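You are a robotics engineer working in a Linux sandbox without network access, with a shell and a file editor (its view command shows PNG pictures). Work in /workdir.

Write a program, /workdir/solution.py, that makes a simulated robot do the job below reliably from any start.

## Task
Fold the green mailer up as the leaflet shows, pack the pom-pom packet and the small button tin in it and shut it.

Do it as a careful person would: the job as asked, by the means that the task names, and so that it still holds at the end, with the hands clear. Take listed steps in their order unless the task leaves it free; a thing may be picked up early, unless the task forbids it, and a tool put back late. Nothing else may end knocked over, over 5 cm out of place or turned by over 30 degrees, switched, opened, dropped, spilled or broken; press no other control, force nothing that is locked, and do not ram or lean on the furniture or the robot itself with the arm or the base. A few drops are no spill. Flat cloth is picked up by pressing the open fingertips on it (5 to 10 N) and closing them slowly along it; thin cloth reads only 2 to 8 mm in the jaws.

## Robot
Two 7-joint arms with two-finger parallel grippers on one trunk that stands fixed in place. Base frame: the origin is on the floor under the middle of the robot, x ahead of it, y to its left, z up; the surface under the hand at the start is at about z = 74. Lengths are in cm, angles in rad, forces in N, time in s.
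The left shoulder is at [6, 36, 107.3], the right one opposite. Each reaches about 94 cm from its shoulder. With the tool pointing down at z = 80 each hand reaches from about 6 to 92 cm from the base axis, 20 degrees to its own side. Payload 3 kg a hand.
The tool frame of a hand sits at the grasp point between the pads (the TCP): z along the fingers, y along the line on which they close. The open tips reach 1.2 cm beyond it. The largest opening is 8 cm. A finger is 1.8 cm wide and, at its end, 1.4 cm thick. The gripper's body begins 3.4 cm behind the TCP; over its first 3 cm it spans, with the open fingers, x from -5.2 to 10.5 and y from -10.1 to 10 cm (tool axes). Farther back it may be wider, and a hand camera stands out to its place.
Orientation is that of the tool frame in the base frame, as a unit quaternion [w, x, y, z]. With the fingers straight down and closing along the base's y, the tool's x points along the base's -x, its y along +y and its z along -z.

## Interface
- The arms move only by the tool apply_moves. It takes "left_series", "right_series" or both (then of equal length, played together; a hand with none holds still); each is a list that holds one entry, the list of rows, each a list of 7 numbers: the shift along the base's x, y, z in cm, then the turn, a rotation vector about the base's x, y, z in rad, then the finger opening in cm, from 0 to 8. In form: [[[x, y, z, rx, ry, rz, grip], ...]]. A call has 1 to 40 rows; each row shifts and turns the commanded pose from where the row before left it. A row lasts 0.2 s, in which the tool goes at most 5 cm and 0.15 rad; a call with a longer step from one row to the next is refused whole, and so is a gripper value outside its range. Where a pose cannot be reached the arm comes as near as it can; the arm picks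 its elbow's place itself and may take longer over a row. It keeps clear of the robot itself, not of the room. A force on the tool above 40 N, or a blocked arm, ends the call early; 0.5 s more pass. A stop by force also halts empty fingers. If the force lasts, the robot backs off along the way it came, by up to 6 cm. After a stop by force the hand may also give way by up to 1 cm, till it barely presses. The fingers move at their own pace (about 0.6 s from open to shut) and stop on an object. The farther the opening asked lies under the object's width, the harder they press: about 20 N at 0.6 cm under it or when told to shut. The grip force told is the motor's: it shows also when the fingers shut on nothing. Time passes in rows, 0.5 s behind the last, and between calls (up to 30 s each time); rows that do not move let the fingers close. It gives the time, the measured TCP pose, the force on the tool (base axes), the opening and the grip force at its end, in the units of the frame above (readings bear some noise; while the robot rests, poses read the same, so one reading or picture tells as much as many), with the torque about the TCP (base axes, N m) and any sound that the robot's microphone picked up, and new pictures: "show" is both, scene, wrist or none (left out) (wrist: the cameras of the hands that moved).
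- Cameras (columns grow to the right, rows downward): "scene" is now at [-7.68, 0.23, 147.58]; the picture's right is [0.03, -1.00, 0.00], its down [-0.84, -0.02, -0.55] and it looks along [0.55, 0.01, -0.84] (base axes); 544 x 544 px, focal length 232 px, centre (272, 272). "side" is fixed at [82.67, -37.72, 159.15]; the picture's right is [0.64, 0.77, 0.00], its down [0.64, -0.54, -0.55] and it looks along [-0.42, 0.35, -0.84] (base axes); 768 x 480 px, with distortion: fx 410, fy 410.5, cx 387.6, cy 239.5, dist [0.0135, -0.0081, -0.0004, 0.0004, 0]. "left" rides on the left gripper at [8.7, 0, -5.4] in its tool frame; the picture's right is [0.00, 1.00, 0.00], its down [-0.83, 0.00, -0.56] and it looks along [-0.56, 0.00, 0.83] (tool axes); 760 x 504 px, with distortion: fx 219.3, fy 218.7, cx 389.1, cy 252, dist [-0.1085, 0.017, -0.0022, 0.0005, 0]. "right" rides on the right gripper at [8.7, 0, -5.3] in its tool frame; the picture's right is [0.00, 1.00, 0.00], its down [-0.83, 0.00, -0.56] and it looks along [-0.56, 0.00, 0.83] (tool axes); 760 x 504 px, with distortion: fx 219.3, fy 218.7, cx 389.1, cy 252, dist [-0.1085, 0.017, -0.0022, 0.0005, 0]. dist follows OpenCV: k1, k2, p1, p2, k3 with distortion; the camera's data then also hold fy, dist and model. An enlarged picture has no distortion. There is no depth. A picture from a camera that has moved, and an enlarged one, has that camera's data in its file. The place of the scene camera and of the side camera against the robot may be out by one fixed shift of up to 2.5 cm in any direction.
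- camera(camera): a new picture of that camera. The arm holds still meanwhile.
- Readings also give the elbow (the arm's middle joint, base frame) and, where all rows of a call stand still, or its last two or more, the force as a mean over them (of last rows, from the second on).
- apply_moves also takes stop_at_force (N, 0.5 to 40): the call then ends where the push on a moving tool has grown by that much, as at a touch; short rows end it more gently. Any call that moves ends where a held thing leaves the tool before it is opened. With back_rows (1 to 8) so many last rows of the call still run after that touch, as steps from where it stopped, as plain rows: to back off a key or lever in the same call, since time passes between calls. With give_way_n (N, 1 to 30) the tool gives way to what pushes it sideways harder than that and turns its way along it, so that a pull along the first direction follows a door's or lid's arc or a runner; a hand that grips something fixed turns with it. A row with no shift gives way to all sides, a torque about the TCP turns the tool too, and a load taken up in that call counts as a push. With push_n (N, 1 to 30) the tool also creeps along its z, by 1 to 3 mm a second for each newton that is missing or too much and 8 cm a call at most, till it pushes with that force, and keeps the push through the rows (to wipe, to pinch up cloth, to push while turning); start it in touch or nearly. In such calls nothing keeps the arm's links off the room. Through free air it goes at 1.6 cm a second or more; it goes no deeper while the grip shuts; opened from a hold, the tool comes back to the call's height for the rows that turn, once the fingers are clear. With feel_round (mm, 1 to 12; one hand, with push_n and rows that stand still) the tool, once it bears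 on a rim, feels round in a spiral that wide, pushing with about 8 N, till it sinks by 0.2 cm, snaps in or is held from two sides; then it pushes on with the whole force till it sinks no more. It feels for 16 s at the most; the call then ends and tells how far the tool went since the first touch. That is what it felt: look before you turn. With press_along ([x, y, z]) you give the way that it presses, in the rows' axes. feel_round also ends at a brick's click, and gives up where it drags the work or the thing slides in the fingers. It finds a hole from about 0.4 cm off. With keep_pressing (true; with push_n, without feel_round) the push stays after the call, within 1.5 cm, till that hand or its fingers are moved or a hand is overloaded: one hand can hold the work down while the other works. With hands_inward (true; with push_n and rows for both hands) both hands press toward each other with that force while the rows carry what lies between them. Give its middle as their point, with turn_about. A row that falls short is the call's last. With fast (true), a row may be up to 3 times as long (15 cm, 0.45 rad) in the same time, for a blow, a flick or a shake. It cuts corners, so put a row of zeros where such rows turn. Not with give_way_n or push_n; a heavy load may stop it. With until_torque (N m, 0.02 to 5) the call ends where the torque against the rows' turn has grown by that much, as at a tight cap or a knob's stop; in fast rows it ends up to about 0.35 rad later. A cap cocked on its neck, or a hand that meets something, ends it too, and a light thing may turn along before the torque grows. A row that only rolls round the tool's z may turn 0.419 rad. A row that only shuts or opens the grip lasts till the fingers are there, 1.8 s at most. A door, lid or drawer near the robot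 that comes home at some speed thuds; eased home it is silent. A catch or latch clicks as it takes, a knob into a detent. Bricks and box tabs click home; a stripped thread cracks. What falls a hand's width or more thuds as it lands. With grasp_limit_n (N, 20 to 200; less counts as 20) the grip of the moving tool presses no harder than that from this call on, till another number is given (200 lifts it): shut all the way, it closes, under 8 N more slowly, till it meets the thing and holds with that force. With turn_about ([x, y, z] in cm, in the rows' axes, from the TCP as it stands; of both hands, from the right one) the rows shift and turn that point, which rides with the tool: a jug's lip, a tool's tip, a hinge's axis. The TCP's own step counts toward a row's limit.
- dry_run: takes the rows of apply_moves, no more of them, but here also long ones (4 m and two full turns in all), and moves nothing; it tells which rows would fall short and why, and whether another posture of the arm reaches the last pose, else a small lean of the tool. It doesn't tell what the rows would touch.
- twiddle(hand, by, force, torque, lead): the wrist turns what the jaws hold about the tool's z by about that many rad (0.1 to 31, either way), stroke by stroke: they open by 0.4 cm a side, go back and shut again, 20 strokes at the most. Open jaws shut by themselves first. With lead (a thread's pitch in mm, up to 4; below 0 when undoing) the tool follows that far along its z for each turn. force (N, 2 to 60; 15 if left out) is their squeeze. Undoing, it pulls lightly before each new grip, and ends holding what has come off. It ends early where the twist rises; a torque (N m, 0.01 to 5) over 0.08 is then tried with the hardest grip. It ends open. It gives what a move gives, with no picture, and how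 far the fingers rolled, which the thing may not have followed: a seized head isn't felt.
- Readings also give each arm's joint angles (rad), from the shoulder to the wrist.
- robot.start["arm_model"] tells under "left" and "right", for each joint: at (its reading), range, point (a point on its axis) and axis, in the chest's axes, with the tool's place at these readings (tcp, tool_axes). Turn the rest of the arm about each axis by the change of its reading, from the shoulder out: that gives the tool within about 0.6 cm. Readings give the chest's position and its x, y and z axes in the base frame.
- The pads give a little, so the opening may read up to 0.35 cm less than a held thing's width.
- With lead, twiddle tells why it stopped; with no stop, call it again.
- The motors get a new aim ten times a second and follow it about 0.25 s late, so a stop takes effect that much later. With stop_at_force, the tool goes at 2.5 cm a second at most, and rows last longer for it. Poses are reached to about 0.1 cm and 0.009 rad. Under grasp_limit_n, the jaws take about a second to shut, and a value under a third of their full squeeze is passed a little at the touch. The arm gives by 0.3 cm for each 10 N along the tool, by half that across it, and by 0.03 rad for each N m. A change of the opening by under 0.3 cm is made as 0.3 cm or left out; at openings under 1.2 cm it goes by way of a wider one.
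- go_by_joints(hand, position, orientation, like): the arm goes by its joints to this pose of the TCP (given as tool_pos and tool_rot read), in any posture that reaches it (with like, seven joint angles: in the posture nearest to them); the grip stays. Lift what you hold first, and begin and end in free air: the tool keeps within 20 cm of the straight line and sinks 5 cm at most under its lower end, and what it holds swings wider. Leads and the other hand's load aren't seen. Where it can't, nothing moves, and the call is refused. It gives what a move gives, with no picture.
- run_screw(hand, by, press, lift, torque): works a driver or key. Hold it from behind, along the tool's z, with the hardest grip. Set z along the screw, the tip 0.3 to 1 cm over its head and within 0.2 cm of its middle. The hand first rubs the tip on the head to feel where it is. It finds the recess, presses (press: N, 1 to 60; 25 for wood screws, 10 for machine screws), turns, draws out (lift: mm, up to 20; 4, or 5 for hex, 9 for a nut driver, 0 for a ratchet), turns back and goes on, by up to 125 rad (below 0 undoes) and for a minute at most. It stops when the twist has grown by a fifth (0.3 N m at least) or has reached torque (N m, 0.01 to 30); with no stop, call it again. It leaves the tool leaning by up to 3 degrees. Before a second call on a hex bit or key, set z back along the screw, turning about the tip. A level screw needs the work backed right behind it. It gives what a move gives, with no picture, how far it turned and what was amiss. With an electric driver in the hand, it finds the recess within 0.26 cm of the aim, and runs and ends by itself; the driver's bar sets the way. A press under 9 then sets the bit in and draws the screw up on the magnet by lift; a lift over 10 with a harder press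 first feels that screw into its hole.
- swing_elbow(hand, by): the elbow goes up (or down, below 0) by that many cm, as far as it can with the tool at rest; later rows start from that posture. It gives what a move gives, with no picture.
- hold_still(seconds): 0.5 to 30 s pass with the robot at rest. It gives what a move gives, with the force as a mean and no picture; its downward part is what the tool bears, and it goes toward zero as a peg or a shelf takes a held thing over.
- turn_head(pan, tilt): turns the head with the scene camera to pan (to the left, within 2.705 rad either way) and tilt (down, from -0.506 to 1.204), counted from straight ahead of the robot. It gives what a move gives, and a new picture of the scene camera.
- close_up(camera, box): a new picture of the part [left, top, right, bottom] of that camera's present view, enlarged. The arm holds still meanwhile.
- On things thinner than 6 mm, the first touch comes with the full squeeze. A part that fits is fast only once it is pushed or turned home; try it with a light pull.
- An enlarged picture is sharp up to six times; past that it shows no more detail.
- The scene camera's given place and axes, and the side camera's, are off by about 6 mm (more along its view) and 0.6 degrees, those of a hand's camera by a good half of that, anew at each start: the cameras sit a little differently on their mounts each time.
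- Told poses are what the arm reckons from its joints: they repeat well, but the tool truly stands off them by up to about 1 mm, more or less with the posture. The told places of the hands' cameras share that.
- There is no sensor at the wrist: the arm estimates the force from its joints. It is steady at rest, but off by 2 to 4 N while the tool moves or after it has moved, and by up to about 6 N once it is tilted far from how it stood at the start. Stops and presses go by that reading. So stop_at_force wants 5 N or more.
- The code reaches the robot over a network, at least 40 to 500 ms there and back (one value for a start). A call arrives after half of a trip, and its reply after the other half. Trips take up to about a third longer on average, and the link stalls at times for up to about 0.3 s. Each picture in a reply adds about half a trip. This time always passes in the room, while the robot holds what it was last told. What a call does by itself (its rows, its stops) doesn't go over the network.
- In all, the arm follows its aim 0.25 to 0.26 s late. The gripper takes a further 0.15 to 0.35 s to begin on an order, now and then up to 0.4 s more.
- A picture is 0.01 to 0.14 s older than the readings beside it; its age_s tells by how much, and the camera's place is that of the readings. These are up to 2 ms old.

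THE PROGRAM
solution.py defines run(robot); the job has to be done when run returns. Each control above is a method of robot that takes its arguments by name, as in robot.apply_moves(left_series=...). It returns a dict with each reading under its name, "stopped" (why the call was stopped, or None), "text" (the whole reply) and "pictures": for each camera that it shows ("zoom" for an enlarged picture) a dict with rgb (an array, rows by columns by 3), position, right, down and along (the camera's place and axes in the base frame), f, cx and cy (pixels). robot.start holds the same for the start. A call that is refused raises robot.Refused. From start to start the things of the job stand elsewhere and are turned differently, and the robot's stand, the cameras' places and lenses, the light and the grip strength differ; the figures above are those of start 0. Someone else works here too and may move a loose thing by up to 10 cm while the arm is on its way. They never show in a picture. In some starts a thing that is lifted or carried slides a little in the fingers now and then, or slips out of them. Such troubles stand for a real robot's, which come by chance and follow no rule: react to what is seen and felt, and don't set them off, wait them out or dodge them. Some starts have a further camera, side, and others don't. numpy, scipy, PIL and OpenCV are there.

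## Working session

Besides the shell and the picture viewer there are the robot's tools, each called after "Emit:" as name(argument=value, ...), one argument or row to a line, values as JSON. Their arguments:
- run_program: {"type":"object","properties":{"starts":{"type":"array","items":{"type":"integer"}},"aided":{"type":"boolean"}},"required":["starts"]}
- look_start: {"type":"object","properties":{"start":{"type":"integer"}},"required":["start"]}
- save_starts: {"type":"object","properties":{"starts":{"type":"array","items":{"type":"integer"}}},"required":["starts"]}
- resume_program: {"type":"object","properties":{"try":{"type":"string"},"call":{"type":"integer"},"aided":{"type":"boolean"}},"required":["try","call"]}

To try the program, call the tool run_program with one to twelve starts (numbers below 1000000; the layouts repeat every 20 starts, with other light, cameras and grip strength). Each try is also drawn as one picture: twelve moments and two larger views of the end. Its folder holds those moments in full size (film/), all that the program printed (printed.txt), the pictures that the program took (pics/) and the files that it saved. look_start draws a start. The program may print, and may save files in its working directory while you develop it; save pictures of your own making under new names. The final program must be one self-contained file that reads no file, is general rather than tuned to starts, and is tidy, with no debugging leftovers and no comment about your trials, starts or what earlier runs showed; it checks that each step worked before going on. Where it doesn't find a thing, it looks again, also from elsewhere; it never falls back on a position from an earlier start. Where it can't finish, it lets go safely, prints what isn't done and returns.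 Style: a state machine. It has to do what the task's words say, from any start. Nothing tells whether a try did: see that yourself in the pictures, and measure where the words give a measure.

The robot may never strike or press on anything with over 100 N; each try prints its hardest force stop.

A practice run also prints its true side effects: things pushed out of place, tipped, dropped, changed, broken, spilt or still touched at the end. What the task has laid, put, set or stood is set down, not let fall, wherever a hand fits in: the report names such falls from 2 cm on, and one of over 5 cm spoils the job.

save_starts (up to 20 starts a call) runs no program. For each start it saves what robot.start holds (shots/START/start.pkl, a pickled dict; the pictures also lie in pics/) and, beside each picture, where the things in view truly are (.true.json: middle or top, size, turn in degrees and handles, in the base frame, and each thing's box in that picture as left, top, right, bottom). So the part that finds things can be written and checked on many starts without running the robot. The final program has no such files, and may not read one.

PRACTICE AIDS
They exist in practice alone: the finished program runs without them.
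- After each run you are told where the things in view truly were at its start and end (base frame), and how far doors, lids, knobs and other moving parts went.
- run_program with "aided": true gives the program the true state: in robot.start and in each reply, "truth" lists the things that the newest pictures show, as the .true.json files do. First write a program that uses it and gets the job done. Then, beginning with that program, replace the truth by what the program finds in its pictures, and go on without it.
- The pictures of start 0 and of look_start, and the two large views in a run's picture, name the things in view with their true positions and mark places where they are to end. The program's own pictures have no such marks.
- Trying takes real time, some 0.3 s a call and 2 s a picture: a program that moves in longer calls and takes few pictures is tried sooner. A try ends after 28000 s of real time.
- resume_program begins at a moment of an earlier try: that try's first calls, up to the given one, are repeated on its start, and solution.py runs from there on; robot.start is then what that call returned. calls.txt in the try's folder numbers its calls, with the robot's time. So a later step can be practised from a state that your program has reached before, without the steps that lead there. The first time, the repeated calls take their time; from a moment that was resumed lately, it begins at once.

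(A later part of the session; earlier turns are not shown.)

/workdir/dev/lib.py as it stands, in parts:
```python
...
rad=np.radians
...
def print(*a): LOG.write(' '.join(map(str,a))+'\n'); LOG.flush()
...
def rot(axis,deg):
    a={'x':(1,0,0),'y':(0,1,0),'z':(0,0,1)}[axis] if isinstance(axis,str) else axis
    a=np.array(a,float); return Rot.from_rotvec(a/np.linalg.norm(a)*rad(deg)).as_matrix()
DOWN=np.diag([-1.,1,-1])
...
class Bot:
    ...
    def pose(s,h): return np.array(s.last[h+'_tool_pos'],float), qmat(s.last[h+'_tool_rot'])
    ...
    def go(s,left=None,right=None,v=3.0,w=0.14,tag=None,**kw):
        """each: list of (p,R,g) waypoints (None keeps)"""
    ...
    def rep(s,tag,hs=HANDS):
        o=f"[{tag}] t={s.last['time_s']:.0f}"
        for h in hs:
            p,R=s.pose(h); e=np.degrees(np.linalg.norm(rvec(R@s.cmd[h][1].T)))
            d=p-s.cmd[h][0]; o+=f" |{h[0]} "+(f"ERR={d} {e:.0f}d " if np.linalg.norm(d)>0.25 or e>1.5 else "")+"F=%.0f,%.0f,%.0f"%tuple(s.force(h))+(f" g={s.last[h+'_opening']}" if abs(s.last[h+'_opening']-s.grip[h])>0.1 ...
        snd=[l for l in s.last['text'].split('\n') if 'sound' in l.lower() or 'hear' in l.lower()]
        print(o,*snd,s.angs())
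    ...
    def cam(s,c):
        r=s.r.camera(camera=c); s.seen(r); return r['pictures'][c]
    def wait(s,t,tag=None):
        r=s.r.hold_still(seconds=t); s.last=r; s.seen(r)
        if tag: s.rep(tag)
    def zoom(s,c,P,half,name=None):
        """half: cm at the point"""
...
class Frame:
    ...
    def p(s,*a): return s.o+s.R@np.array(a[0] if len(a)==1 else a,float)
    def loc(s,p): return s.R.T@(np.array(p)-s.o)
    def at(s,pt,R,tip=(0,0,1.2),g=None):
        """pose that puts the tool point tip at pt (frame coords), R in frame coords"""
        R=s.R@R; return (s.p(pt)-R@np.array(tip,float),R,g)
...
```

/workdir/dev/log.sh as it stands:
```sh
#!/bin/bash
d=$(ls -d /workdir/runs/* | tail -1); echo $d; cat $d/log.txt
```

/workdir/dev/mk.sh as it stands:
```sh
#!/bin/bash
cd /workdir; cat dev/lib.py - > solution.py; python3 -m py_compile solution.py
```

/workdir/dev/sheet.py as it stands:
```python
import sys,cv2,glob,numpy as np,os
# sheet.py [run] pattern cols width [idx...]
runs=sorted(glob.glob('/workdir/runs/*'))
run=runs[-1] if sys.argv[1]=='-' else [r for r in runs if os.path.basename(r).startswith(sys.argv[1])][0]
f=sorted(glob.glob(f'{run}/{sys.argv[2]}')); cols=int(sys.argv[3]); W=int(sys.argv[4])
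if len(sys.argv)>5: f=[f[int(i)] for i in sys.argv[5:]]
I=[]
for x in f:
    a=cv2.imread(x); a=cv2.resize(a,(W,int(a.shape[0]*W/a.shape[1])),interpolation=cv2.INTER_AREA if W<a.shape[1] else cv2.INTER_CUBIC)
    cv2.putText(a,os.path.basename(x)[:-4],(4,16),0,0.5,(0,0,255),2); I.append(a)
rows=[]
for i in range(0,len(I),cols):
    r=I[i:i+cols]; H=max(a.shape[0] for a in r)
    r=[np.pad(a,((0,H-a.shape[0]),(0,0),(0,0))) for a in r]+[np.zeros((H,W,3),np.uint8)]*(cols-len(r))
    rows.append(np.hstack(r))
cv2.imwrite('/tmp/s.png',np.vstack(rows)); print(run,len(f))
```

```bash
cd /workdir; dev/log.sh; python3 dev/sheet.py - 'pics/*zoom.png' 2 500
```

```text
/workdir/runs/006_start17
[a] t=3 |l F=-0,-2,1 |r F=-1,0,0 || [45.9, -4.6, 74.1] -89 0 front=0
[hold] t=6 |l ERR=[ 0.01 -0.04  0.65] 0d F=-6,1,16 || [45.9, -4.7, 74.1] -89 0 front=-0
[down] t=8 |r F=0,0,2 || [45.9, -4.7, 74.1] -88 0 front=-0
[x-12] t=10 |r F=-1,2,-0 || [45.9, -4.7, 74.1] -88 0 front=-0
[-12.05  -3.05   0.14]
[x-11.8] t=10 |r F=-1,0,-1 || [45.9, -4.7, 74.1] -88 0 front=-0
[-11.88  -3.04   0.17]
[x-11.7] t=11 |r F=-3,0,-1 || [45.9, -4.7, 74.1] -88 0 front=-0
[-11.88  -3.04   0.17]
[x-11.6] t=12 |r F=-6,-0,-0 || [46.0, -4.7, 74.1] -88 0 front=-0
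[-11.81  -3.07   0.16]
[x-11.5] t=13 |r ERR=[-0.23 -0.11  0.07] 0d F=-7,-0,-0 || [46.1, -4.7, 74.1] -88 0 front=-0
[-11.73  -3.11   0.15]
[x-11.4] t=13 |r ERR=[-0.28 -0.07  0.06] 0d F=-8,-2,0 || [46.1, -4.7, 74.1] -88 0 front=-0
[-11.68  -3.07   0.14]
[a2] t=14 |r ERR=[-0.23 -0.12  0.02] 0d F=-6,-1,-1 || [46.2, -4.7, 74.1] -88 0 front=1
[-11.64  -3.12   0.3 ]
[a4] t=15 |r ERR=[-0.22 -0.11 -0.09] 0d F=-6,-2,-1 || [46.2, -4.7, 74.2] -88 0 front=2
[-11.62  -3.11   0.39]
[a6] t=16 |r ERR=[-0.25 -0.1  -0.07] 0d F=-5,-1,-2 || [46.2, -4.7, 74.2] -88 0 front=4
[-11.63  -3.1    0.61]
[a10] t=17 |r F=0,1,1 || [46.2, -4.7, 74.1] -88 0 front=0
[-11.31  -3.09   1.1 ]
[a20] t=19 |r F=-1,-1,1 || [46.2, -4.7, 74.1] -88 0 front=0
[-11.1   -3.07   2.13]
[a30] t=21 |r F=-0,0,2 || [46.2, -4.7, 74.1] -88 0 front=0
[-10.68  -3.09   2.99]
[back] t=22 |r F=3,1,0 || [46.2, -4.7, 74.1] -88 0 front=0
[[-0.   -1.    0.09]
 [-1.    0.    0.  ]
 [-0.   -0.09 -1.  ]]
[turn] t=25 |r F=-0,2,-0 || [46.2, -4.7, 74.1] -88 0 front=0
/workdir/runs/006_start17 2
```

View /tmp/s.png

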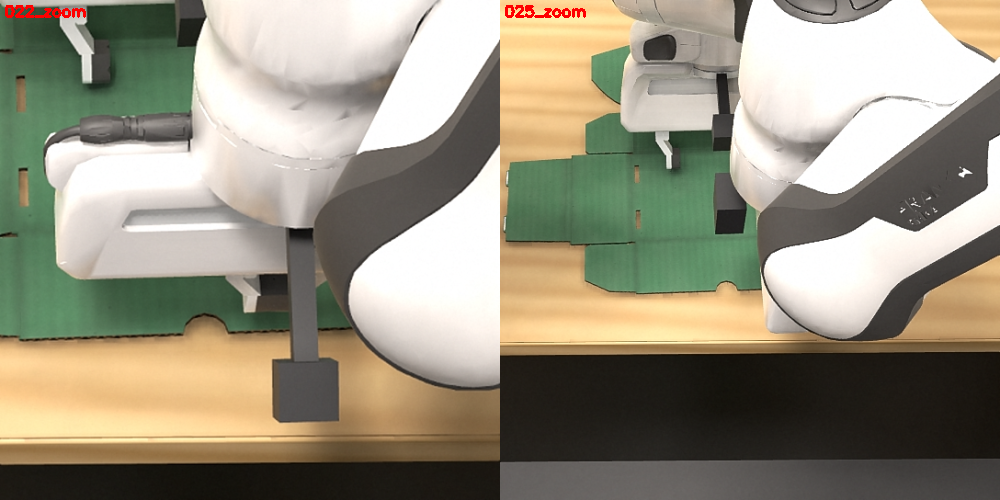

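```bash
cd /workdir; dev/mk.sh <<'E'
def run(robot):
    b=Bot(robot); M=Frame(45.9,-4.6,1.45); b.watch=('front',)
    RH=rot('x',-35)@rot('z',90)@DOWN
    b.go(left=M.at((0,3,4),RH,g=8),right=M.at((-16,-6,8),rot('z',90)@DOWN,g=0),tag='a')
    b.go(left=M.at((0,3,1.0),RH),v=1)
    b.go(left=M.at((0,3,0.1),RH),v=0.3,tag='hold')
    def tipat(tip): return M.loc(b.pose('right')[0]+b.pose('right')[1]@np.array(tip))
    Z=rot('z',90)@DOWN
    for name,R,tip,g in (('outer',Z,(0,-1.45,1.2),0),('pad',rot('y',-4)@Z,(0,4,1.2),8)):
        b.go(right=M.at((-13,-5,1.5),R,tip=tip,g=g))
        b.go(right=M.at((-13,-5,0.0),R,tip=tip),v=0.3,tag=name)
        for x in (-12,-11.7,-11.4):
            b.go(right=M.at((x,-5,0.0),R,tip=tip),v=0.3,tag=f'x{x}'); print(tipat(tip))
        L=5.7
        for aa in ((4,8,12),(16,20,25),(30,35)):
            b.go(right=[M.at((-5.65-L*np.cos(rad(a)),-5,0.0+L*np.sin(rad(a))),R,tip=tip) for a in aa],v=0.3,tag=f'a{aa}'); print(tipat(tip))
        b.zoom('side',M.p(-8,-3,3),12)
        b.go(right=[M.at((-13,-5,3.5),R,tip=tip),M.at((-13,-5,8),R,tip=tip)],tag='back')
        b.wait(3,'w')
        if b.T['green mailer front wall']['now']>3: break
E
```

```text
(no output)
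```

Emit:
run_program(
  starts=[17],
  aided=true,
)

```text
start 17: the program ran to its end; ended at 37 s after 26 calls; force stops 3, the hardest at 40 N; side effects: kit mailer is still touched; picture: runs/007_start17/film.png
truly, at the start (base frame, cm): green mailer middle [45.9, -4.6, 74.1], turned -89.0 degrees; pom-pom packet middle [43.1, 25.4, 74.9], turned 20.0 degrees; green mailer inside top [46.3, -4.6, 74.3], turned -89.0 degrees; small button tin middle [46.8, -37.0, 74.9], turned -46.0 degrees; green mailer left lid wing middle [63.1, 6.3, 74.1], turned to 0.0 degrees (shut 90.0, open 0.0); green mailer left back ear middle [54.3, 7.1, 74.1], turned to 0.0 degrees (shut 90.0, open 0.0); green mailer left inner wall middle [45.4, 14.8, 74.1], turned to 0.0 degrees (shut 90.0, open 0.0); green mailer left wall top middle [45.5, 11.4, 74.1], turned to 0.0 degrees (shut 90.0, open 0.0); mailer leaflet middle [86.0, 0.5, 87.3], turned -91.0 degrees; green mailer left outer wall middle [45.6, 7.9, 74.1], turned to -0.0 degrees (shut 90.0, open 0.0); green mailer right inner wall middle [46.4, -24.0, 74.1], turned to 0.0 degrees (shut 90.0, open 0.0); end board middle [50.5, 45.3, 79.1], turned -90.0 degrees; green mailer right wall top middle [46.3, -20.6, 74.1], turned to 0.0 degrees (shut 90.0, open 0.0); green mailer lid middle [63.3, -4.2, 74.1], turned to -0.0 degrees (shut 90.0, open 0.0); green mailer tuck flap middle [71.6, -4.0, 74.1], turned to -0.0 degrees (shut 90.0, open 0.0); green mailer right outer wall middle [46.2, -17.1, 74.1], turned to -0.0 degrees (shut 90.0, open 0.0)
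truly, at the end (base frame, cm): green mailer middle [46.5, -4.5, 74.1], turned -88.0 degrees; pom-pom packet middle [43.1, 25.4, 74.9], turned 20.0 degrees; green mailer inside top [46.9, -4.5, 74.3], turned -88.0 degrees; small button tin middle [46.8, -37.0, 74.9], turned -46.0 degrees; green mailer front wall middle [37.7, -4.8, 74.2], turned to 0.0 degrees (shut 90.0, open 0.0); green mailer left outer wall middle [46.1, 8.0, 74.2], turned to 0.0 degrees (shut 90.0, open 0.0); green mailer back wall middle [55.3, -4.2, 74.1], turned to -0.0 degrees (shut 90.0, open 0.0); green mailer right front ear middle [38.2, -16.3, 74.2], turned to 0.0 degrees (shut 90.0, open 0.0); green mailer left front ear middle [37.5, 6.7, 74.2], turned to 0.0 degrees (shut 90.0, open 0.0); green mailer left back ear middle [54.8, 7.2, 74.2], turned to 0.0 degrees (shut 90.0, open 0.0); green mailer left wall top middle [46.0, 11.5, 74.2], turned to -0.0 degrees (shut 90.0, open 0.0); green mailer right outer wall middle [46.9, -17.0, 74.2], turned to 0.0 degrees (shut 90.0, open 0.0); green mailer left inner wall middle [45.9, 14.9, 74.2], turned to -0.0 degrees (shut 90.0, open 0.0); green mailer right wall top middle [47.0, -20.5, 74.2], turned to -0.0 degrees (shut 90.0, open 0.0); green mailer right back ear middle [55.5, -15.7, 74.2], turned to 0.0 degrees (shut 90.0, open 0.0); green mailer lid middle [63.9, -4.0, 74.1], turned to 0.0 degrees (shut 90.0, open 0.0)
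truly, parts that move: green mailer left lid wing turns from 90 (shut) to 0 (open) degrees: 0 at the start, 0 to 0 on the way, 0 at the end; green mailer left back ear turns from 90 (shut) to 0 (open) degrees: 0 at the start, 0 to 0 on the way, 0 at the end; green mailer left inner wall turns from 90 (shut) to 0 (open) degrees: 0 at the start, 0 to 0 on the way, -0 at the end; green mailer left wall top turns from 90 (shut) to 0 (open) degrees: 0 at the start, 0 to 0 on the way, -0 at the end; green mailer left outer wall turns from 90 (shut) to 0 (open) degrees: -0 at the start, -0 to -0 on the way, 0 at the end; green mailer right inner wall turns from 90 (shut) to 0 (open) degrees: 0 at the start, 0 to 0 on the way, -0 at the end; green mailer right wall top turns from 90 (shut) to 0 (open) degrees: 0 at the start, 0 to 0 on the way, -0 at the end; green mailer lid turns from 90 (shut) to 0 (open) degrees: -0 at the start, -0 to -0 on the way, 0 at the end
```

```bash
cd /workdir; dev/log.sh
```

```text
/workdir/runs/007_start17
[a] t=3 |l F=0,-1,0 |r F=0,1,-0 || [45.9, -4.6, 74.1] -89 0 front=0
[hold] t=6 |l ERR=[ 0.03 -0.06  0.67] 0d F=-5,0,16 || [45.9, -4.6, 74.1] -89 0 front=0
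  STOP outer stopped in row 5 (right hand): the force on the tool passed its limit at 40 N (the readings are from after the stop); the commanded pose is now the measured one
[outer] t=8 |r F=2,2,0 g=0.79 || [45.9, -4.6, 74.1] -89 0 front=0
  STOP x-12 stopped in row 1 (right hand): the force on the tool passed its limit at 40 N (the readings are from after the stop); the commanded pose is now the measured one
[x-12] t=9 |r F=1,2,1 || [46.0, -4.6, 74.1] -89 0 front=0
[-12.92  -5.04   0.22]
  STOP x-11.7 stopped in row 4 (right hand): the force on the tool passed its limit at 40 N (the readings are from after the stop); the commanded pose is now the measured one
[x-11.7] t=10 |r F=0,0,-0 g=1.01 || [46.0, -4.6, 74.1] -89 0 front=0
[-12.54  -5.09   0.04]
[x-11.4] t=12 |r F=-1,1,0 || [46.4, -4.5, 74.2] -88 0 front=-0
[-11.45  -4.98   0.03]
[a(4, 8, 12)] t=13 |r F=0,-0,-2 || [46.4, -4.5, 74.1] -88 0 front=-0
[-11.22  -5.     1.22]
[a(16, 20, 25)] t=15 |r F=-0,-1,1 || [46.4, -4.5, 74.1] -88 0 front=-0
[-10.82  -5.03   2.36]
[a(30, 35)] t=16 |r F=1,1,-0 || [46.4, -4.5, 74.1] -88 0 front=-0
[-10.34  -5.03   3.27]
[back] t=18 |r F=-1,0,0 || [46.5, -4.5, 74.2] -88 0 front=-0
[w] t=21 |l ERR=[ 0.01 -0.07  0.71] 0d F=-2,-1,0 |r F=-1,0,0 || [46.5, -4.5, 74.1] -88 0 front=0
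[pad] t=25 |r F=-1,1,3 || [46.5, -4.5, 74.1] -88 0 front=0
[x-12] t=26 |r F=-4,1,6 || [46.5, -4.5, 74.1] -88 0 front=0
[-12.13  -5.05   0.11]
[x-11.7] t=27 |r F=-1,1,4 || [46.5, -4.5, 74.1] -88 0 front=0
[-11.73  -4.98   0.12]
[x-11.4] t=27 |r F=-3,0,6 || [46.5, -4.5, 74.1] -88 0 front=0
[-11.5   -4.96   0.11]
[a(4, 8, 12)] t=29 |r F=1,2,-1 || [46.5, -4.5, 74.1] -88 0 front=0
[-11.25  -5.     1.22]
[a(16, 20, 25)] t=31 |r F=2,2,-0 || [46.5, -4.5, 74.1] -88 0 front=0
[-10.8   -4.99   2.48]
[a(30, 35)] t=32 |r F=0,-0,-0 || [46.5, -4.5, 74.1] -88 0 front=0
[-10.36  -4.99   3.31]
[back] t=34 |r F=1,2,1 || [46.5, -4.5, 74.2] -88 0 front=0
[w] t=37 |l ERR=[ 0.01 -0.07  0.71] 0d F=-2,-2,1 |r F=1,2,1 || [46.5, -4.5, 74.1] -88 0 front=0
```

```bash
cd /workdir; dev/mk.sh <<'E'
def run(robot):
    b=Bot(robot); M=Frame(45.9,-4.6,1.45); b.watch=('front',)
    RH=rot('x',-35)@rot('z',90)@DOWN
    b.go(left=M.at((0,0,4),RH,g=8),right=M.at((-16,-6,8),rot('z',90)@DOWN,g=0),tag='a')
    b.go(left=M.at((0,0,1.0),RH),v=1)
    b.go(left=M.at((0,0,0.0),RH),v=0.3,tag='hold')
    def tipat(tip): return M.loc(b.pose('right')[0]+b.pose('right')[1]@np.array(tip))
    Z=rot('x',10)@rot('z',90)@DOWN
    for name,R,tip,g,z in (('outer',Z,(0,-1.45,1.2),0,0.2),('pad',rot('y',-3)@Z,(0,4,1.2),8,0.25)):
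        b.go(right=M.at((-13,-7,1.5),R,tip=tip,g=g))
        b.go(right=M.at((-13,-7,z),R,tip=tip),v=0.2,tag=name)
        for x in (-12,-11.7,-11.4):
            b.go(right=M.at((x,-7,z),R,tip=tip),v=0.3,tag=f'x{x}'); print(tipat(tip))
        L=5.7
        for aa in ((4,8,12),(16,20,25),(30,35)):
            b.go(right=[M.at((-5.65-L*np.cos(rad(a)),-7,z+L*np.sin(rad(a))),R,tip=tip) for a in aa],v=0.3,tag=f'a{aa}'); print(tipat(tip))
        b.zoom('side',M.p(-8,-3,3),12)
        b.go(right=[M.at((-13,-7,3.5),R,tip=tip),M.at((-13,-7,8),R,tip=tip)],tag='back')
        b.wait(3,'w')
        if b.T['green mailer front wall']['now']>3: break
E
```

```text
(no output)
```

Emit:
run_program(
  starts=[17],
  aided=true,
)

```text
start 17: the program ran to its end; ended at 38 s after 26 calls; force stops 1, the hardest at 40 N; side effects: kit mailer is still touched; picture: runs/008_start17/film.png
truly, at the start (base frame, cm): green mailer middle [45.9, -4.6, 74.1], turned -89.0 degrees; pom-pom packet middle [43.1, 25.4, 74.9], turned 20.0 degrees; green mailer inside top [46.3, -4.6, 74.3], turned -89.0 degrees; small button tin middle [46.8, -37.0, 74.9], turned -46.0 degrees; green mailer left lid wing middle [63.1, 6.3, 74.1], turned to 0.0 degrees (shut 90.0, open 0.0); green mailer left back ear middle [54.3, 7.1, 74.1], turned to 0.0 degrees (shut 90.0, open 0.0); green mailer left inner wall middle [45.4, 14.8, 74.1], turned to 0.0 degrees (shut 90.0, open 0.0); green mailer left wall top middle [45.5, 11.4, 74.1], turned to 0.0 degrees (shut 90.0, open 0.0); mailer leaflet middle [86.0, 0.5, 87.3], turned -91.0 degrees; green mailer left outer wall middle [45.6, 7.9, 74.1], turned to -0.0 degrees (shut 90.0, open 0.0); green mailer right inner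 wall middle [46.4, -24.0, 74.1], turned to 0.0 degrees (shut 90.0, open 0.0); end board middle [50.5, 45.3, 79.1], turned -90.0 degrees; green mailer right wall top middle [46.3, -20.6, 74.1], turned to 0.0 degrees (shut 90.0, open 0.0); green mailer lid middle [63.3, -4.2, 74.1], turned to -0.0 degrees (shut 90.0, open 0.0); green mailer tuck flap middle [71.6, -4.0, 74.1], turned to -0.0 degrees (shut 90.0, open 0.0); green mailer right outer wall middle [46.2, -17.1, 74.1], turned to -0.0 degrees (shut 90.0, open 0.0)
truly, at the end (base frame, cm): green mailer middle [46.4, -4.7, 74.1], turned -87.0 degrees; pom-pom packet middle [43.1, 25.4, 74.9], turned 20.0 degrees; green mailer inside top [46.8, -4.7, 74.3], turned -87.0 degrees; small button tin middle [46.8, -37.0, 74.9], turned -46.0 degrees; green mailer front wall middle [37.6, -5.1, 74.2], turned to 0.8 degrees (shut 90.0, open 0.0); green mailer back wall middle [55.2, -4.3, 74.1], turned to -0.0 degrees (shut 90.0, open 0.0); green mailer right front ear middle [38.2, -16.6, 74.2], turned to 0.0 degrees (shut 90.0, open 0.0); green mailer left outer wall middle [45.8, 7.8, 74.2], turned to 0.0 degrees (shut 90.0, open 0.0); green mailer right outer wall middle [46.9, -17.2, 74.2], turned to 0.0 degrees (shut 90.0, open 0.0); green mailer left front ear middle [37.2, 6.4, 74.2], turned to 0.0 degrees (shut 90.0, open 0.0); green mailer left back ear middle [54.5, 7.2, 74.2], turned to 0.0 degrees (shut 90.0, open 0.0); green mailer left wall top middle [45.6, 11.3, 74.2], turned to -0.0 degrees (shut 90.0, open 0.0); green mailer right back ear middle [55.6, -15.8, 74.2], turned to 0.0 degrees (shut 90.0, open 0.0); green mailer right wall top middle [47.1, -20.7, 74.2], turned to -0.0 degrees (shut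 90.0, open 0.0); green mailer lid middle [63.8, -3.9, 74.1], turned to 0.0 degrees (shut 90.0, open 0.0); green mailer right inner wall middle [47.3, -24.1, 74.2], turned to -0.0 degrees (shut 90.0, open 0.0)
truly, parts that move: green mailer left lid wing turns from 90 (shut) to 0 (open) degrees: 0 at the start, 0 to 0 on the way, 0 at the end; green mailer left back ear turns from 90 (shut) to 0 (open) degrees: 0 at the start, 0 to 0 on the way, 0 at the end; green mailer left inner wall turns from 90 (shut) to 0 (open) degrees: 0 at the start, 0 to 0 on the way, -0 at the end; green mailer left wall top turns from 90 (shut) to 0 (open) degrees: 0 at the start, 0 to 0 on the way, -0 at the end; green mailer left outer wall turns from 90 (shut) to 0 (open) degrees: -0 at the start, -0 to 0.1 on the way, 0 at the end; green mailer right inner wall turns from 90 (shut) to 0 (open) degrees: 0 at the start, 0 to 0 on the way, -0 at the end; green mailer right wall top turns from 90 (shut) to 0 (open) degrees: 0 at the start, 0 to 0 on the way, -0 at the end; green mailer lid turns from 90 (shut) to 0 (open) degrees: -0 at the start, -0 to -0 on the way, 0 at the end
```

```bash
cd /workdir; dev/log.sh
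```

```text
/workdir/runs/008_start17
[a] t=3 |l F=-0,-2,0 |r F=-0,0,0 || [45.9, -4.6, 74.1] -89 0 front=0
[hold] t=6 |l ERR=[ 0.03 -0.07  0.79] 0d F=-1,0,18 || [45.9, -4.6, 74.1] -89 0 front=0
[outer] t=9 |r F=2,1,2 || [45.9, -4.6, 74.1] -89 0 front=0
[x-12] t=10 |r F=0,0,1 || [45.9, -4.6, 74.1] -89 0 front=0
[-11.98  -7.08   0.22]
[x-11.7] t=11 |r F=-2,0,0 || [45.9, -4.6, 74.1] -89 0 front=0
[-11.79  -7.08   0.23]
[x-11.4] t=12 |r ERR=[-0.23 -0.12  0.02] 0d F=-6,-0,2 || [46.0, -4.6, 74.1] -88 0 front=0
[-11.64  -7.11   0.21]
  STOP a(4, 8, 12) stopped in row 4 (left hand): the force on the tool passed its limit at 40 N (the readings are from after the stop); the commanded pose is now the measured one
[a(4, 8, 12)] t=13 |r F=-1,1,0 || [46.2, -4.5, 74.1] -88 0 front=1
[-11.49  -7.13   0.52]
[a(16, 20, 25)] t=15 |r F=-0,1,1 || [46.2, -4.5, 74.1] -88 0 front=1
[-10.83  -6.98   2.64]
[a(30, 35)] t=17 |r F=1,1,-1 || [46.2, -4.5, 74.2] -88 0 front=1
[-10.36  -6.99   3.43]
[back] t=18 |r F=0,0,0 || [46.2, -4.6, 74.1] -88 0 front=1
[w] t=22 |l ERR=[0.1  0.02 0.81] 0d F=-2,-0,1 |r F=-0,0,1 || [46.2, -4.6, 74.1] -88 0 front=1
[pad] t=25 |r F=-1,3,2 || [46.3, -4.6, 74.2] -87 0 front=1
[x-12] t=26 |r F=0,2,1 || [46.3, -4.6, 74.1] -87 0 front=1
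[-12.1   -6.97   0.3 ]
[x-11.7] t=27 |r F=0,-0,1 || [46.3, -4.6, 74.1] -87 0 front=1
[-11.82  -7.04   0.29]
[x-11.4] t=28 |r F=-1,0,0 || [46.3, -4.6, 74.1] -87 0 front=1
[-11.49  -7.02   0.28]
[a(4, 8, 12)] t=30 |r F=1,1,-2 || [46.3, -4.6, 74.1] -87 0 front=1
[-11.33  -7.02   1.47]
[a(16, 20, 25)] t=31 |r F=0,1,0 || [46.3, -4.6, 74.2] -87 0 front=1
[-10.86  -6.98   2.68]
[a(30, 35)] t=33 |r F=2,1,-1 || [46.3, -4.7, 74.2] -87 0 front=1
[-10.39  -7.01   3.56]
[back] t=34 |r F=-0,0,-1 || [46.3, -4.7, 74.1] -87 0 front=1
[w] t=38 |l ERR=[0.1  0.   0.81] 0d F=-1,-1,-0 |r F=1,1,-0 || [46.4, -4.7, 74.1] -87 0 front=1
```

```bash
cd /workdir; ls runs/008*/film; python3 - <<'E'
import cv2,glob
f=sorted(glob.glob('/workdir/runs/008*/film/*'))
print(cv2.imread(f[4]).shape)
E
python3 dev/sheet.py - 'film/*' 2 640 3 4
```

```text
00_0s.png
01_6s.png
02_6s.png
03_11s.png
04_17s.png
05_17s.png
06_23s.png
07_23s.png
08_30s.png
09_38s.png
10_38s.png
11_38s.png
(400, 640, 3)
/workdir/runs/008_start17 2
```

View /tmp/s.png

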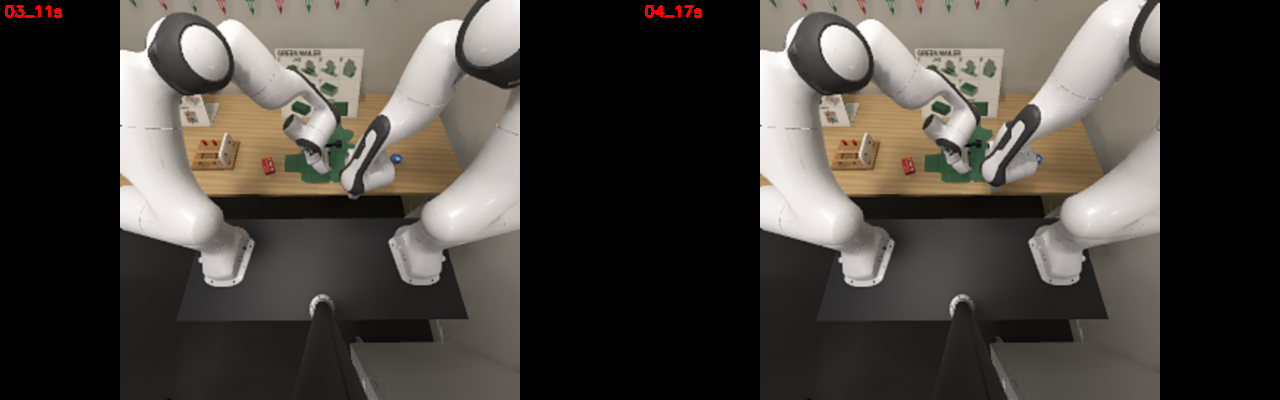

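```bash
cd /workdir; dev/mk.sh <<'E'
def run(robot):
    b=Bot(robot); M=Frame(45.9,-4.6,1.45); b.watch=('front',)
    RH=rot('x',-35)@rot('z',90)@DOWN
    b.go(left=M.at((0,0,4),RH,g=8),right=M.at((-16,-14,10),rot('z',90)@DOWN,g=8),tag='a')
    b.go(left=M.at((0,0,1.2),RH),v=1)
    for z in (0.6,0.35,0.0):
        b.go(left=M.at((0,0,z),RH),v=0.2,tag=f'hold{z}')
        b.go(left=M.at((-2,0,z),RH),v=0.3,tag='drag-')
        b.go(left=M.at((0,0,z),RH),v=0.3,tag='drag+')
    b.go(left=M.at((0,0,1.2),RH),v=1)
    b.cam('side'); m=b.T['green mailer']; M=Frame(*m['centre'][:2],1.45)
    b.go(left=M.at((0,2,1.2),RH),v=1)
    b.go(left=M.at((0,2,0.3),RH),v=0.2,tag='hold')
    def tipat(tip): return M.loc(b.pose('right')[0]+b.pose('right')[1]@np.array(tip))
    Z=rot('z',90)@DOWN
    for name,R,tip,g,z in (('pad',rot('y',-3)@Z,(0,4,1.2),8,0.16),):
        b.go(right=M.at((-13,-6,1.5),R,tip=tip,g=g))
        b.go(right=M.at((-13,-6,z),R,tip=tip),v=0.2,tag=name)
        for x in (-12,-11.7,-11.4):
            b.go(right=M.at((x,-6,z),R,tip=tip),v=0.3,tag=f'x{x}'); print(tipat(tip))
        L=5.7
        for aa in ((4,8,12),(16,20,25),(30,35)):
            b.go(right=[M.at((-5.65-L*np.cos(rad(a)),-6,z+L*np.sin(rad(a))),R,tip=tip) for a in aa],v=0.3,tag=f'a{aa}'); print(tipat(tip))
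        b.zoom('side',M.p(-8,-3,3),12)
        b.go(right=[M.at((-12.5,-6,3.5),R,tip=tip),M.at((-13,-6,8),R,tip=tip)],tag='back')
        b.wait(3,'w')
E
```

```text
(no output)
```

Emit:
run_program(
  starts=[17],
  aided=true,
)

```text
start 17: the program ran to its end; ended at 39 s after 27 calls; force stops 4, the hardest at 40 N; side effects: kit mailer is still touched; picture: runs/009_start17/film.png
truly, at the start (base frame, cm): green mailer middle [45.9, -4.6, 74.1], turned -89.0 degrees; pom-pom packet middle [43.1, 25.4, 74.9], turned 20.0 degrees; green mailer inside top [46.3, -4.6, 74.3], turned -89.0 degrees; small button tin middle [46.8, -37.0, 74.9], turned -46.0 degrees; green mailer left lid wing middle [63.1, 6.3, 74.1], turned to 0.0 degrees (shut 90.0, open 0.0); green mailer left back ear middle [54.3, 7.1, 74.1], turned to 0.0 degrees (shut 90.0, open 0.0); green mailer left inner wall middle [45.4, 14.8, 74.1], turned to 0.0 degrees (shut 90.0, open 0.0); green mailer left wall top middle [45.5, 11.4, 74.1], turned to 0.0 degrees (shut 90.0, open 0.0); mailer leaflet middle [86.0, 0.5, 87.3], turned -91.0 degrees; green mailer left outer wall middle [45.6, 7.9, 74.1], turned to -0.0 degrees (shut 90.0, open 0.0); green mailer right inner wall middle [46.4, -24.0, 74.1], turned to 0.0 degrees (shut 90.0, open 0.0); end board middle [50.5, 45.3, 79.1], turned -90.0 degrees; green mailer right wall top middle [46.3, -20.6, 74.1], turned to 0.0 degrees (shut 90.0, open 0.0); green mailer lid middle [63.3, -4.2, 74.1], turned to -0.0 degrees (shut 90.0, open 0.0); green mailer tuck flap middle [71.6, -4.0, 74.1], turned to -0.0 degrees (shut 90.0, open 0.0); green mailer right outer wall middle [46.2, -17.1, 74.1], turned to -0.0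 degrees (shut 90.0, open 0.0)
truly, at the end (base frame, cm): green mailer middle [45.7, -5.1, 74.1], turned -87.0 degrees; pom-pom packet middle [43.1, 25.4, 74.9], turned 20.0 degrees; green mailer inside top [46.1, -5.1, 74.3], turned -87.0 degrees; small button tin middle [46.8, -37.0, 74.9], turned -46.0 degrees; green mailer front wall middle [36.9, -5.5, 74.2], turned to 0.9 degrees (shut 90.0, open 0.0); green mailer back wall middle [54.5, -4.7, 74.1], turned to 0.0 degrees (shut 90.0, open 0.0); green mailer left outer wall middle [45.1, 7.4, 74.1], turned to 0.0 degrees (shut 90.0, open 0.0); green mailer right front ear middle [37.6, -17.0, 74.2], turned to 0.0 degrees (shut 90.0, open 0.0); green mailer left front ear middle [36.5, 6.0, 74.2], turned to 0.0 degrees (shut 90.0, open 0.0); green mailer left back ear middle [53.8, 6.8, 74.2], turned to 0.1 degrees (shut 90.0, open 0.0); green mailer left wall top middle [45.0, 10.9, 74.2], turned to -0.0 degrees (shut 90.0, open 0.0); green mailer right outer wall middle [46.3, -17.6, 74.2], turned to 0.0 degrees (shut 90.0, open 0.0); green mailer right back ear middle [54.9, -16.2, 74.2], turned to 0.1 degrees (shut 90.0, open 0.0); green mailer right wall top middle [46.4, -21.0, 74.2], turned to 0.0 degrees (shut 90.0, open 0.0); green mailer left inner wall middle [44.8, 14.3, 74.2], turned to -0.0 degrees (shut 90.0, open 0.0); green mailer lid middle [63.1, -4.3, 74.2], turned to -0.0 degrees (shut 90.0, open 0.0)
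truly, parts that move: green mailer left lid wing turns from 90 (shut) to 0 (open) degrees: 0 at the start, 0 to 0 on the way, 0 at the end; green mailer left back ear turns from 90 (shut) to 0 (open) degrees: 0 at the start, 0 to 0.1 on the way, 0.1 at the end; green mailer left inner wall turns from 90 (shut) to 0 (open) degrees: 0 at the start, 0 to 0 on the way, -0 at the end; green mailer left wall top turns from 90 (shut) to 0 (open) degrees: 0 at the start, 0 to 0 on the way, -0 at the end; green mailer left outer wall turns from 90 (shut) to 0 (open) degrees: -0 at the start, -0 to -0 on the way, 0 at the end; green mailer right inner wall turns from 90 (shut) to 0 (open) degrees: 0 at the start, 0 to 0 on the way, -0 at the end; green mailer right wall top turns from 90 (shut) to 0 (open) degrees: 0 at the start, 0 to 0 on the way, 0 at the end; green mailer lid turns from 90 (shut) to 0 (open) degrees: -0 at the start, -0 to -0 on the way, -0 at the end
```

```bash
cd /workdir; dev/log.sh
```

```text
/workdir/runs/009_start17
[a] t=4 |l F=-2,-3,2 |r F=-1,0,1 || [45.9, -4.6, 74.1] -89 0 front=0
[hold0.6] t=6 |l F=-1,0,5 || [45.9, -4.6, 74.1] -89 0 front=0
[drag-] t=8 |l F=2,-1,8 || [44.8, -4.7, 74.1] -88 0 front=0
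[drag+] t=10 |l ERR=[-0.16 -0.01  0.21] 0d F=-6,-3,9 || [45.9, -4.8, 74.1] -88 0 front=0
[hold0.35] t=11 |l ERR=[-0.16 -0.01  0.45] 0d F=-6,-3,14 || [45.9, -4.8, 74.1] -88 0 front=0
[drag-] t=13 |l ERR=[0.21 0.1  0.47] 0d F=3,1,13 || [44.9, -4.8, 74.1] -88 0 front=0
  STOP drag+ stopped in row 4 (left hand): the force on the tool passed its limit at 40 N (the readings are from after the stop); the commanded pose is now the measured one
[drag+] t=14 |l F=-2,-1,4 || [44.9, -4.8, 74.1] -88 0 front=0
  STOP hold0.0 stopped in row 9 (left hand): the force on the tool passed its limit at 40 N (the readings are from after the stop); the commanded pose is now the measured one
[hold0.0] t=16 |l F=-2,1,2 || [45.6, -5.0, 74.1] -88 0 front=0
  STOP drag- stopped in row 6 (left hand): the force on the tool passed its limit at 40 N (the readings are from after the stop); the commanded pose is now the measured one
[drag-] t=18 |l F=-1,0,1 || [45.1, -5.1, 74.1] -88 0 front=0
  STOP drag+ stopped in row 5 (left hand): the force on the tool passed its limit at 40 N (the readings are from after the stop); the commanded pose is now the measured one
[drag+] t=19 |l F=-2,-1,1 || [45.4, -5.1, 74.1] -88 0 front=0
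[hold] t=23 |l ERR=[ 0.02 -0.09  0.5 ] 0d F=-3,0,15 || [45.4, -5.2, 74.1] -88 0 front=0
[pad] t=26 |r F=0,2,2 || [45.4, -5.2, 74.1] -88 0 front=0
[x-12] t=28 |r F=-0,1,0 || [45.4, -5.2, 74.1] -88 0 front=0
[-12.07  -5.94   0.1 ]
[x-11.7] t=28 |r F=-3,-0,0 || [45.4, -5.2, 74.1] -88 0 front=0
[-11.84  -5.97   0.1 ]
[x-11.4] t=29 |r F=-4,-0,1 || [45.6, -5.1, 74.1] -88 0 front=0
[-11.62  -6.01   0.08]
[a(4, 8, 12)] t=31 |r F=1,1,-1 || [45.7, -5.1, 74.1] -87 0 front=1
[-11.26  -5.93   1.29]
[a(16, 20, 25)] t=33 |r F=1,0,-1 || [45.7, -5.1, 74.1] -87 0 front=1
[-10.9   -5.97   2.5 ]
[a(30, 35)] t=34 |r F=-1,2,-1 || [45.7, -5.1, 74.1] -87 0 front=1
[-10.41  -5.93   3.36]
[back] t=35 |r F=0,1,-1 || [45.7, -5.1, 74.1] -87 0 front=1
[w] t=39 |l ERR=[ 0.14 -0.05  0.5 ] 0d F=-1,1,14 |r F=-0,2,-1 || [45.7, -5.1, 74.1] -87 0 front=1
```

```bash
cd /workdir; dev/mk.sh <<'E'
def run(robot):
    b=Bot(robot); M=Frame(45.9,-4.6,1.45); b.watch=('front',)
    RH=rot('y',25)@DOWN
    b.go(left=M.at((3.5,-2,3),RH,g=8),right=M.at((-16,-3,6),DOWN,g=0),tag='a')
    def tipat(tip): return M.loc(b.pose('right')[0]+b.pose('right')[1]@np.array(tip))
    R,tip=DOWN,(-0.9,0,1.2)
    for depth,v in ((0.7,0.6),(1.0,0.6),(1.0,0.2)):
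        b.cam('side'); m=b.T['green mailer']; M=Frame(*m['centre'][:2],m['yaw']+90.3)
        b.go(left=M.at((3.5,-2,1.0),RH),v=1)
        b.go(left=M.at((3.5,-2,0.3),RH),v=0.2,tag='hold')
        b.go(right=M.at((-13,-3,1),R,tip=tip))
        b.go(right=M.at((-12.4,-3,0.05),R,tip=tip),v=0.15,tag='down'); print(tipat(tip))
        L=6.22-depth
        b.go(right=M.at((-5.65-L,-3,0.0),R,tip=tip),v=0.2,tag='push'); print(tipat(tip)); b.rep('both')
        for aa in ((4,8,12),(16,20,25),(30,35)):
            b.go(right=[M.at((-5.65+depth-6.22*np.cos(rad(a)),-3,6.22*np.sin(rad(a))),R,tip=tip) for a in aa],v=v,tag=f'a{aa}'); print(tipat(tip))
        b.go(right=M.at((-14,-3,4),R,tip=tip),left=M.at((3.5,-2,1.0),RH),v=1,tag='back')
        b.wait(3,'w')
        if b.T['green mailer front wall']['now']>3: break
E
```

```text
(no output)
```

Emit:
run_program(
  starts=[17],
  aided=true,
)

```text
start 17: the program ran to its end; ended at 55 s after 34 calls; force stops 1, the hardest at 40 N; side effects: none; picture: runs/010_start17/film.png
truly, at the start (base frame, cm): green mailer middle [45.9, -4.6, 74.1], turned -89.0 degrees; pom-pom packet middle [43.1, 25.4, 74.9], turned 20.0 degrees; green mailer inside top [46.3, -4.6, 74.3], turned -89.0 degrees; small button tin middle [46.8, -37.0, 74.9], turned -46.0 degrees; green mailer left lid wing middle [63.1, 6.3, 74.1], turned to 0.0 degrees (shut 90.0, open 0.0); green mailer left back ear middle [54.3, 7.1, 74.1], turned to 0.0 degrees (shut 90.0, open 0.0); green mailer left inner wall middle [45.4, 14.8, 74.1], turned to 0.0 degrees (shut 90.0, open 0.0); green mailer left wall top middle [45.5, 11.4, 74.1], turned to 0.0 degrees (shut 90.0, open 0.0); mailer leaflet middle [86.0, 0.5, 87.3], turned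 -91.0 degrees; green mailer left outer wall middle [45.6, 7.9, 74.1], turned to -0.0 degrees (shut 90.0, open 0.0); green mailer right inner wall middle [46.4, -24.0, 74.1], turned to 0.0 degrees (shut 90.0, open 0.0); end board middle [50.5, 45.3, 79.1], turned -90.0 degrees; green mailer right wall top middle [46.3, -20.6, 74.1], turned to 0.0 degrees (shut 90.0, open 0.0); green mailer lid middle [63.3, -4.2, 74.1], turned to -0.0 degrees (shut 90.0, open 0.0); green mailer tuck flap middle [71.6, -4.0, 74.1], turned to -0.0 degrees (shut 90.0, open 0.0); green mailer right outer wall middle [46.2, -17.1, 74.1], turned to -0.0 degrees (shut 90.0, open 0.0)
truly, at the end (base frame, cm): green mailer middle [47.7, -4.7, 74.1], turned -87.0 degrees; pom-pom packet middle [43.1, 25.4, 74.9], turned 20.0 degrees; green mailer inside top [48.1, -4.6, 74.3], turned -87.0 degrees; small button tin middle [46.8, -37.0, 74.9], turned -46.0 degrees; green mailer back wall middle [56.5, -4.3, 74.2], turned to 0.0 degrees (shut 90.0, open 0.0); green mailer front wall middle [38.9, -5.1, 74.2], turned to 0.7 degrees (shut 90.0, open 0.0); green mailer right back ear middle [56.9, -15.7, 74.2], turned to 0.0 degrees (shut 90.0, open 0.0); green mailer right outer wall middle [48.3, -17.2, 74.1], turned to 0.0 degrees (shut 90.0, open 0.0); green mailer right front ear middle [39.6, -16.6, 74.2], turned to 0.0 degrees (shut 90.0, open 0.0); green mailer lid middle [65.1, -3.9, 74.2], turned to -0.0 degrees (shut 90.0, open 0.0); green mailer right wall top middle [48.4, -20.6, 74.2], turned to 0.0 degrees (shut 90.0, open 0.0); green mailer left back ear middle [55.8, 7.2, 74.2], turned to 0.0 degrees (shut 90.0, open 0.0); green mailer left outer wall middle [47.1, 7.8, 74.2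], turned to 0.0 degrees (shut 90.0, open 0.0); green mailer left front ear middle [38.5, 6.4, 74.2], turned to 0.0 degrees (shut 90.0, open 0.0); green mailer right lid wing middle [65.6, -14.4, 74.2], turned to 0.0 degrees (shut 90.0, open 0.0); green mailer right inner wall middle [48.6, -24.1, 74.2], turned to 0.0 degrees (shut 90.0, open 0.0)
truly, parts that move: green mailer left lid wing turns from 90 (shut) to 0 (open) degrees: 0 at the start, 0 to 0 on the way, 0 at the end; green mailer left back ear turns from 90 (shut) to 0 (open) degrees: 0 at the start, 0 to 0 on the way, 0 at the end; green mailer left inner wall turns from 90 (shut) to 0 (open) degrees: 0 at the start, 0 to 0 on the way, 0 at the end; green mailer left wall top turns from 90 (shut) to 0 (open) degrees: 0 at the start, 0 to 0 on the way, 0 at the end; green mailer left outer wall turns from 90 (shut) to 0 (open) degrees: -0 at the start, -0 to -0 on the way, 0 at the end; green mailer right inner wall turns from 90 (shut) to 0 (open) degrees: 0 at the start, 0 to 0 on the way, 0 at the end; green mailer right wall top turns from 90 (shut) to 0 (open) degrees: 0 at the start, 0 to 0 on the way, 0 at the end; green mailer lid turns from 90 (shut) to 0 (open) degrees: -0 at the start, -0 to -0 on the way, -0 at the end
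```

```bash
cd /workdir; dev/log.sh
```

```text
/workdir/runs/010_start17
[a] t=3 |l F=-1,-0,2 |r F=-1,1,-0 || [45.9, -4.6, 74.1] -89 0 front=0
[hold] t=6 |l ERR=[ 0.06 -0.1   0.36] 0d F=-4,-0,9 || [45.9, -4.7, 74.1] -89 0 front=0
[down] t=9 |r F=1,0,2 || [45.9, -4.7, 74.1] -89 0 front=0
[-12.45  -3.11   0.07]
[push] t=11 |r ERR=[-0.35 -0.18  0.02] 0d F=-9,0,5 || [46.3, -4.6, 74.1] -88 0 front=-0
[-11.53  -3.17   0.02]
[both] t=11 |l ERR=[ 0.31 -0.08  0.36] 1d F=2,-1,9 |r ERR=[-0.35 -0.18  0.02] 0d F=-9,0,5 || [46.3, -4.6, 74.1] -88 0 front=-0
[a(4, 8, 12)] t=12 |r F=-0,0,-1 || [46.3, -4.6, 74.1] -88 0 front=1
[-11.05  -3.14   1.32]
[a(16, 20, 25)] t=13 |r F=-0,1,-2 || [46.3, -4.6, 74.1] -88 0 front=1
[-10.6   -3.15   2.61]
[a(30, 35)] t=14 |r F=-0,1,-1 || [46.3, -4.6, 74.1] -88 0 front=1
[-10.07  -3.13   3.61]
[back] t=16 |l F=-1,-2,2 |r F=-1,2,-2 || [46.2, -4.6, 74.2] -88 0 front=1
[w] t=19 |l F=-1,-2,2 |r F=-1,2,-2 || [46.2, -4.6, 74.2] -88 0 front=1
[hold] t=21 |l ERR=[ 0.07 -0.04  0.37] 0d F=-4,2,12 || [46.2, -4.7, 74.1] -88 0 front=1
[down] t=24 |r F=0,0,-0 || [46.2, -4.7, 74.1] -88 0 front=1
[-12.47  -3.13   0.11]
[push] t=27 |r ERR=[-0.41 -0.22  0.01] 0d F=-12,-2,7 || [46.8, -4.7, 74.1] -88 0 front=0
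[-11.29  -3.21   0.01]
[both] t=27 |l ERR=[ 0.4  -0.03  0.36] 1d F=3,-1,9 |r ERR=[-0.41 -0.22  0.01] 0d F=-12,-2,7 || [46.8, -4.7, 74.1] -88 0 front=0
[a(4, 8, 12)] t=28 |r F=-2,1,-0 || [46.9, -4.6, 74.1] -88 0 front=1
[-10.76  -3.15   1.23]
[a(16, 20, 25)] t=29 |r F=1,0,-1 || [46.9, -4.6, 74.1] -88 0 front=1
[-10.36  -3.15   2.56]
[a(30, 35)] t=30 |r F=-1,2,-0 || [46.9, -4.6, 74.1] -88 0 front=1
[-9.81 -3.16  3.53]
[back] t=32 |l F=-1,-3,2 |r F=0,0,0 || [46.7, -4.6, 74.1] -88 0 front=1
[w] t=35 |l F=-0,-3,2 |r F=0,0,-0 || [46.7, -4.6, 74.1] -88 0 front=1
[hold] t=37 |l ERR=[ 0.05 -0.09  0.35] 0d F=-3,2,10 || [46.7, -4.7, 74.1] -88 0 front=1
[down] t=40 |r F=-0,0,1 || [46.8, -4.7, 74.1] -88 0 front=1
[-12.53  -3.14   0.04]
  STOP push stopped in row 8 (right hand): the force on the tool passed its limit at 40 N (the readings are from after the stop); the commanded pose is now the measured one
[push] t=43 |r F=0,1,3 g=1.01 || [47.5, -4.7, 74.1] -87 0 front=1
[-11.36  -3.42   0.17]
[both] t=43 |l ERR=[ 0.33 -0.1   0.38] 1d F=-2,-1,3 |r F=0,1,3 g=1.01 || [47.5, -4.7, 74.1] -87 0 front=1
[a(4, 8, 12)] t=45 |r ERR=[ 0.    0.24 -0.18] 1d F=1,0,0 || [47.7, -4.7, 74.1] -87 0 front=1
[-10.72  -2.75   1.11]
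[a(16, 20, 25)] t=48 |r ERR=[-0.09  0.24 -0.17] 1d F=-1,0,1 || [47.7, -4.7, 74.1] -87 0 front=1
[-10.37  -2.76   2.46]
[a(30, 35)] t=49 |r ERR=[-0.04  0.2  -0.21] 1d F=-0,0,0 || [47.7, -4.7, 74.1] -87 0 front=1
[-9.78 -2.79  3.36]
[back] t=51 |l ERR=[ 0.39 -0.1   0.33] 1d F=-1,-1,1 |r ERR=[-0.04  0.25 -0.11] 1d F=0,1,0 || [47.7, -4.7, 74.1] -87 0 front=1
[w] t=54 |l ERR=[ 0.38 -0.1   0.32] 1d F=-1,-1,1 |r ERR=[-0.03  0.25 -0.12] 1d F=0,1,0 || [47.7, -4.7, 74.1] -87 0 front=1
```

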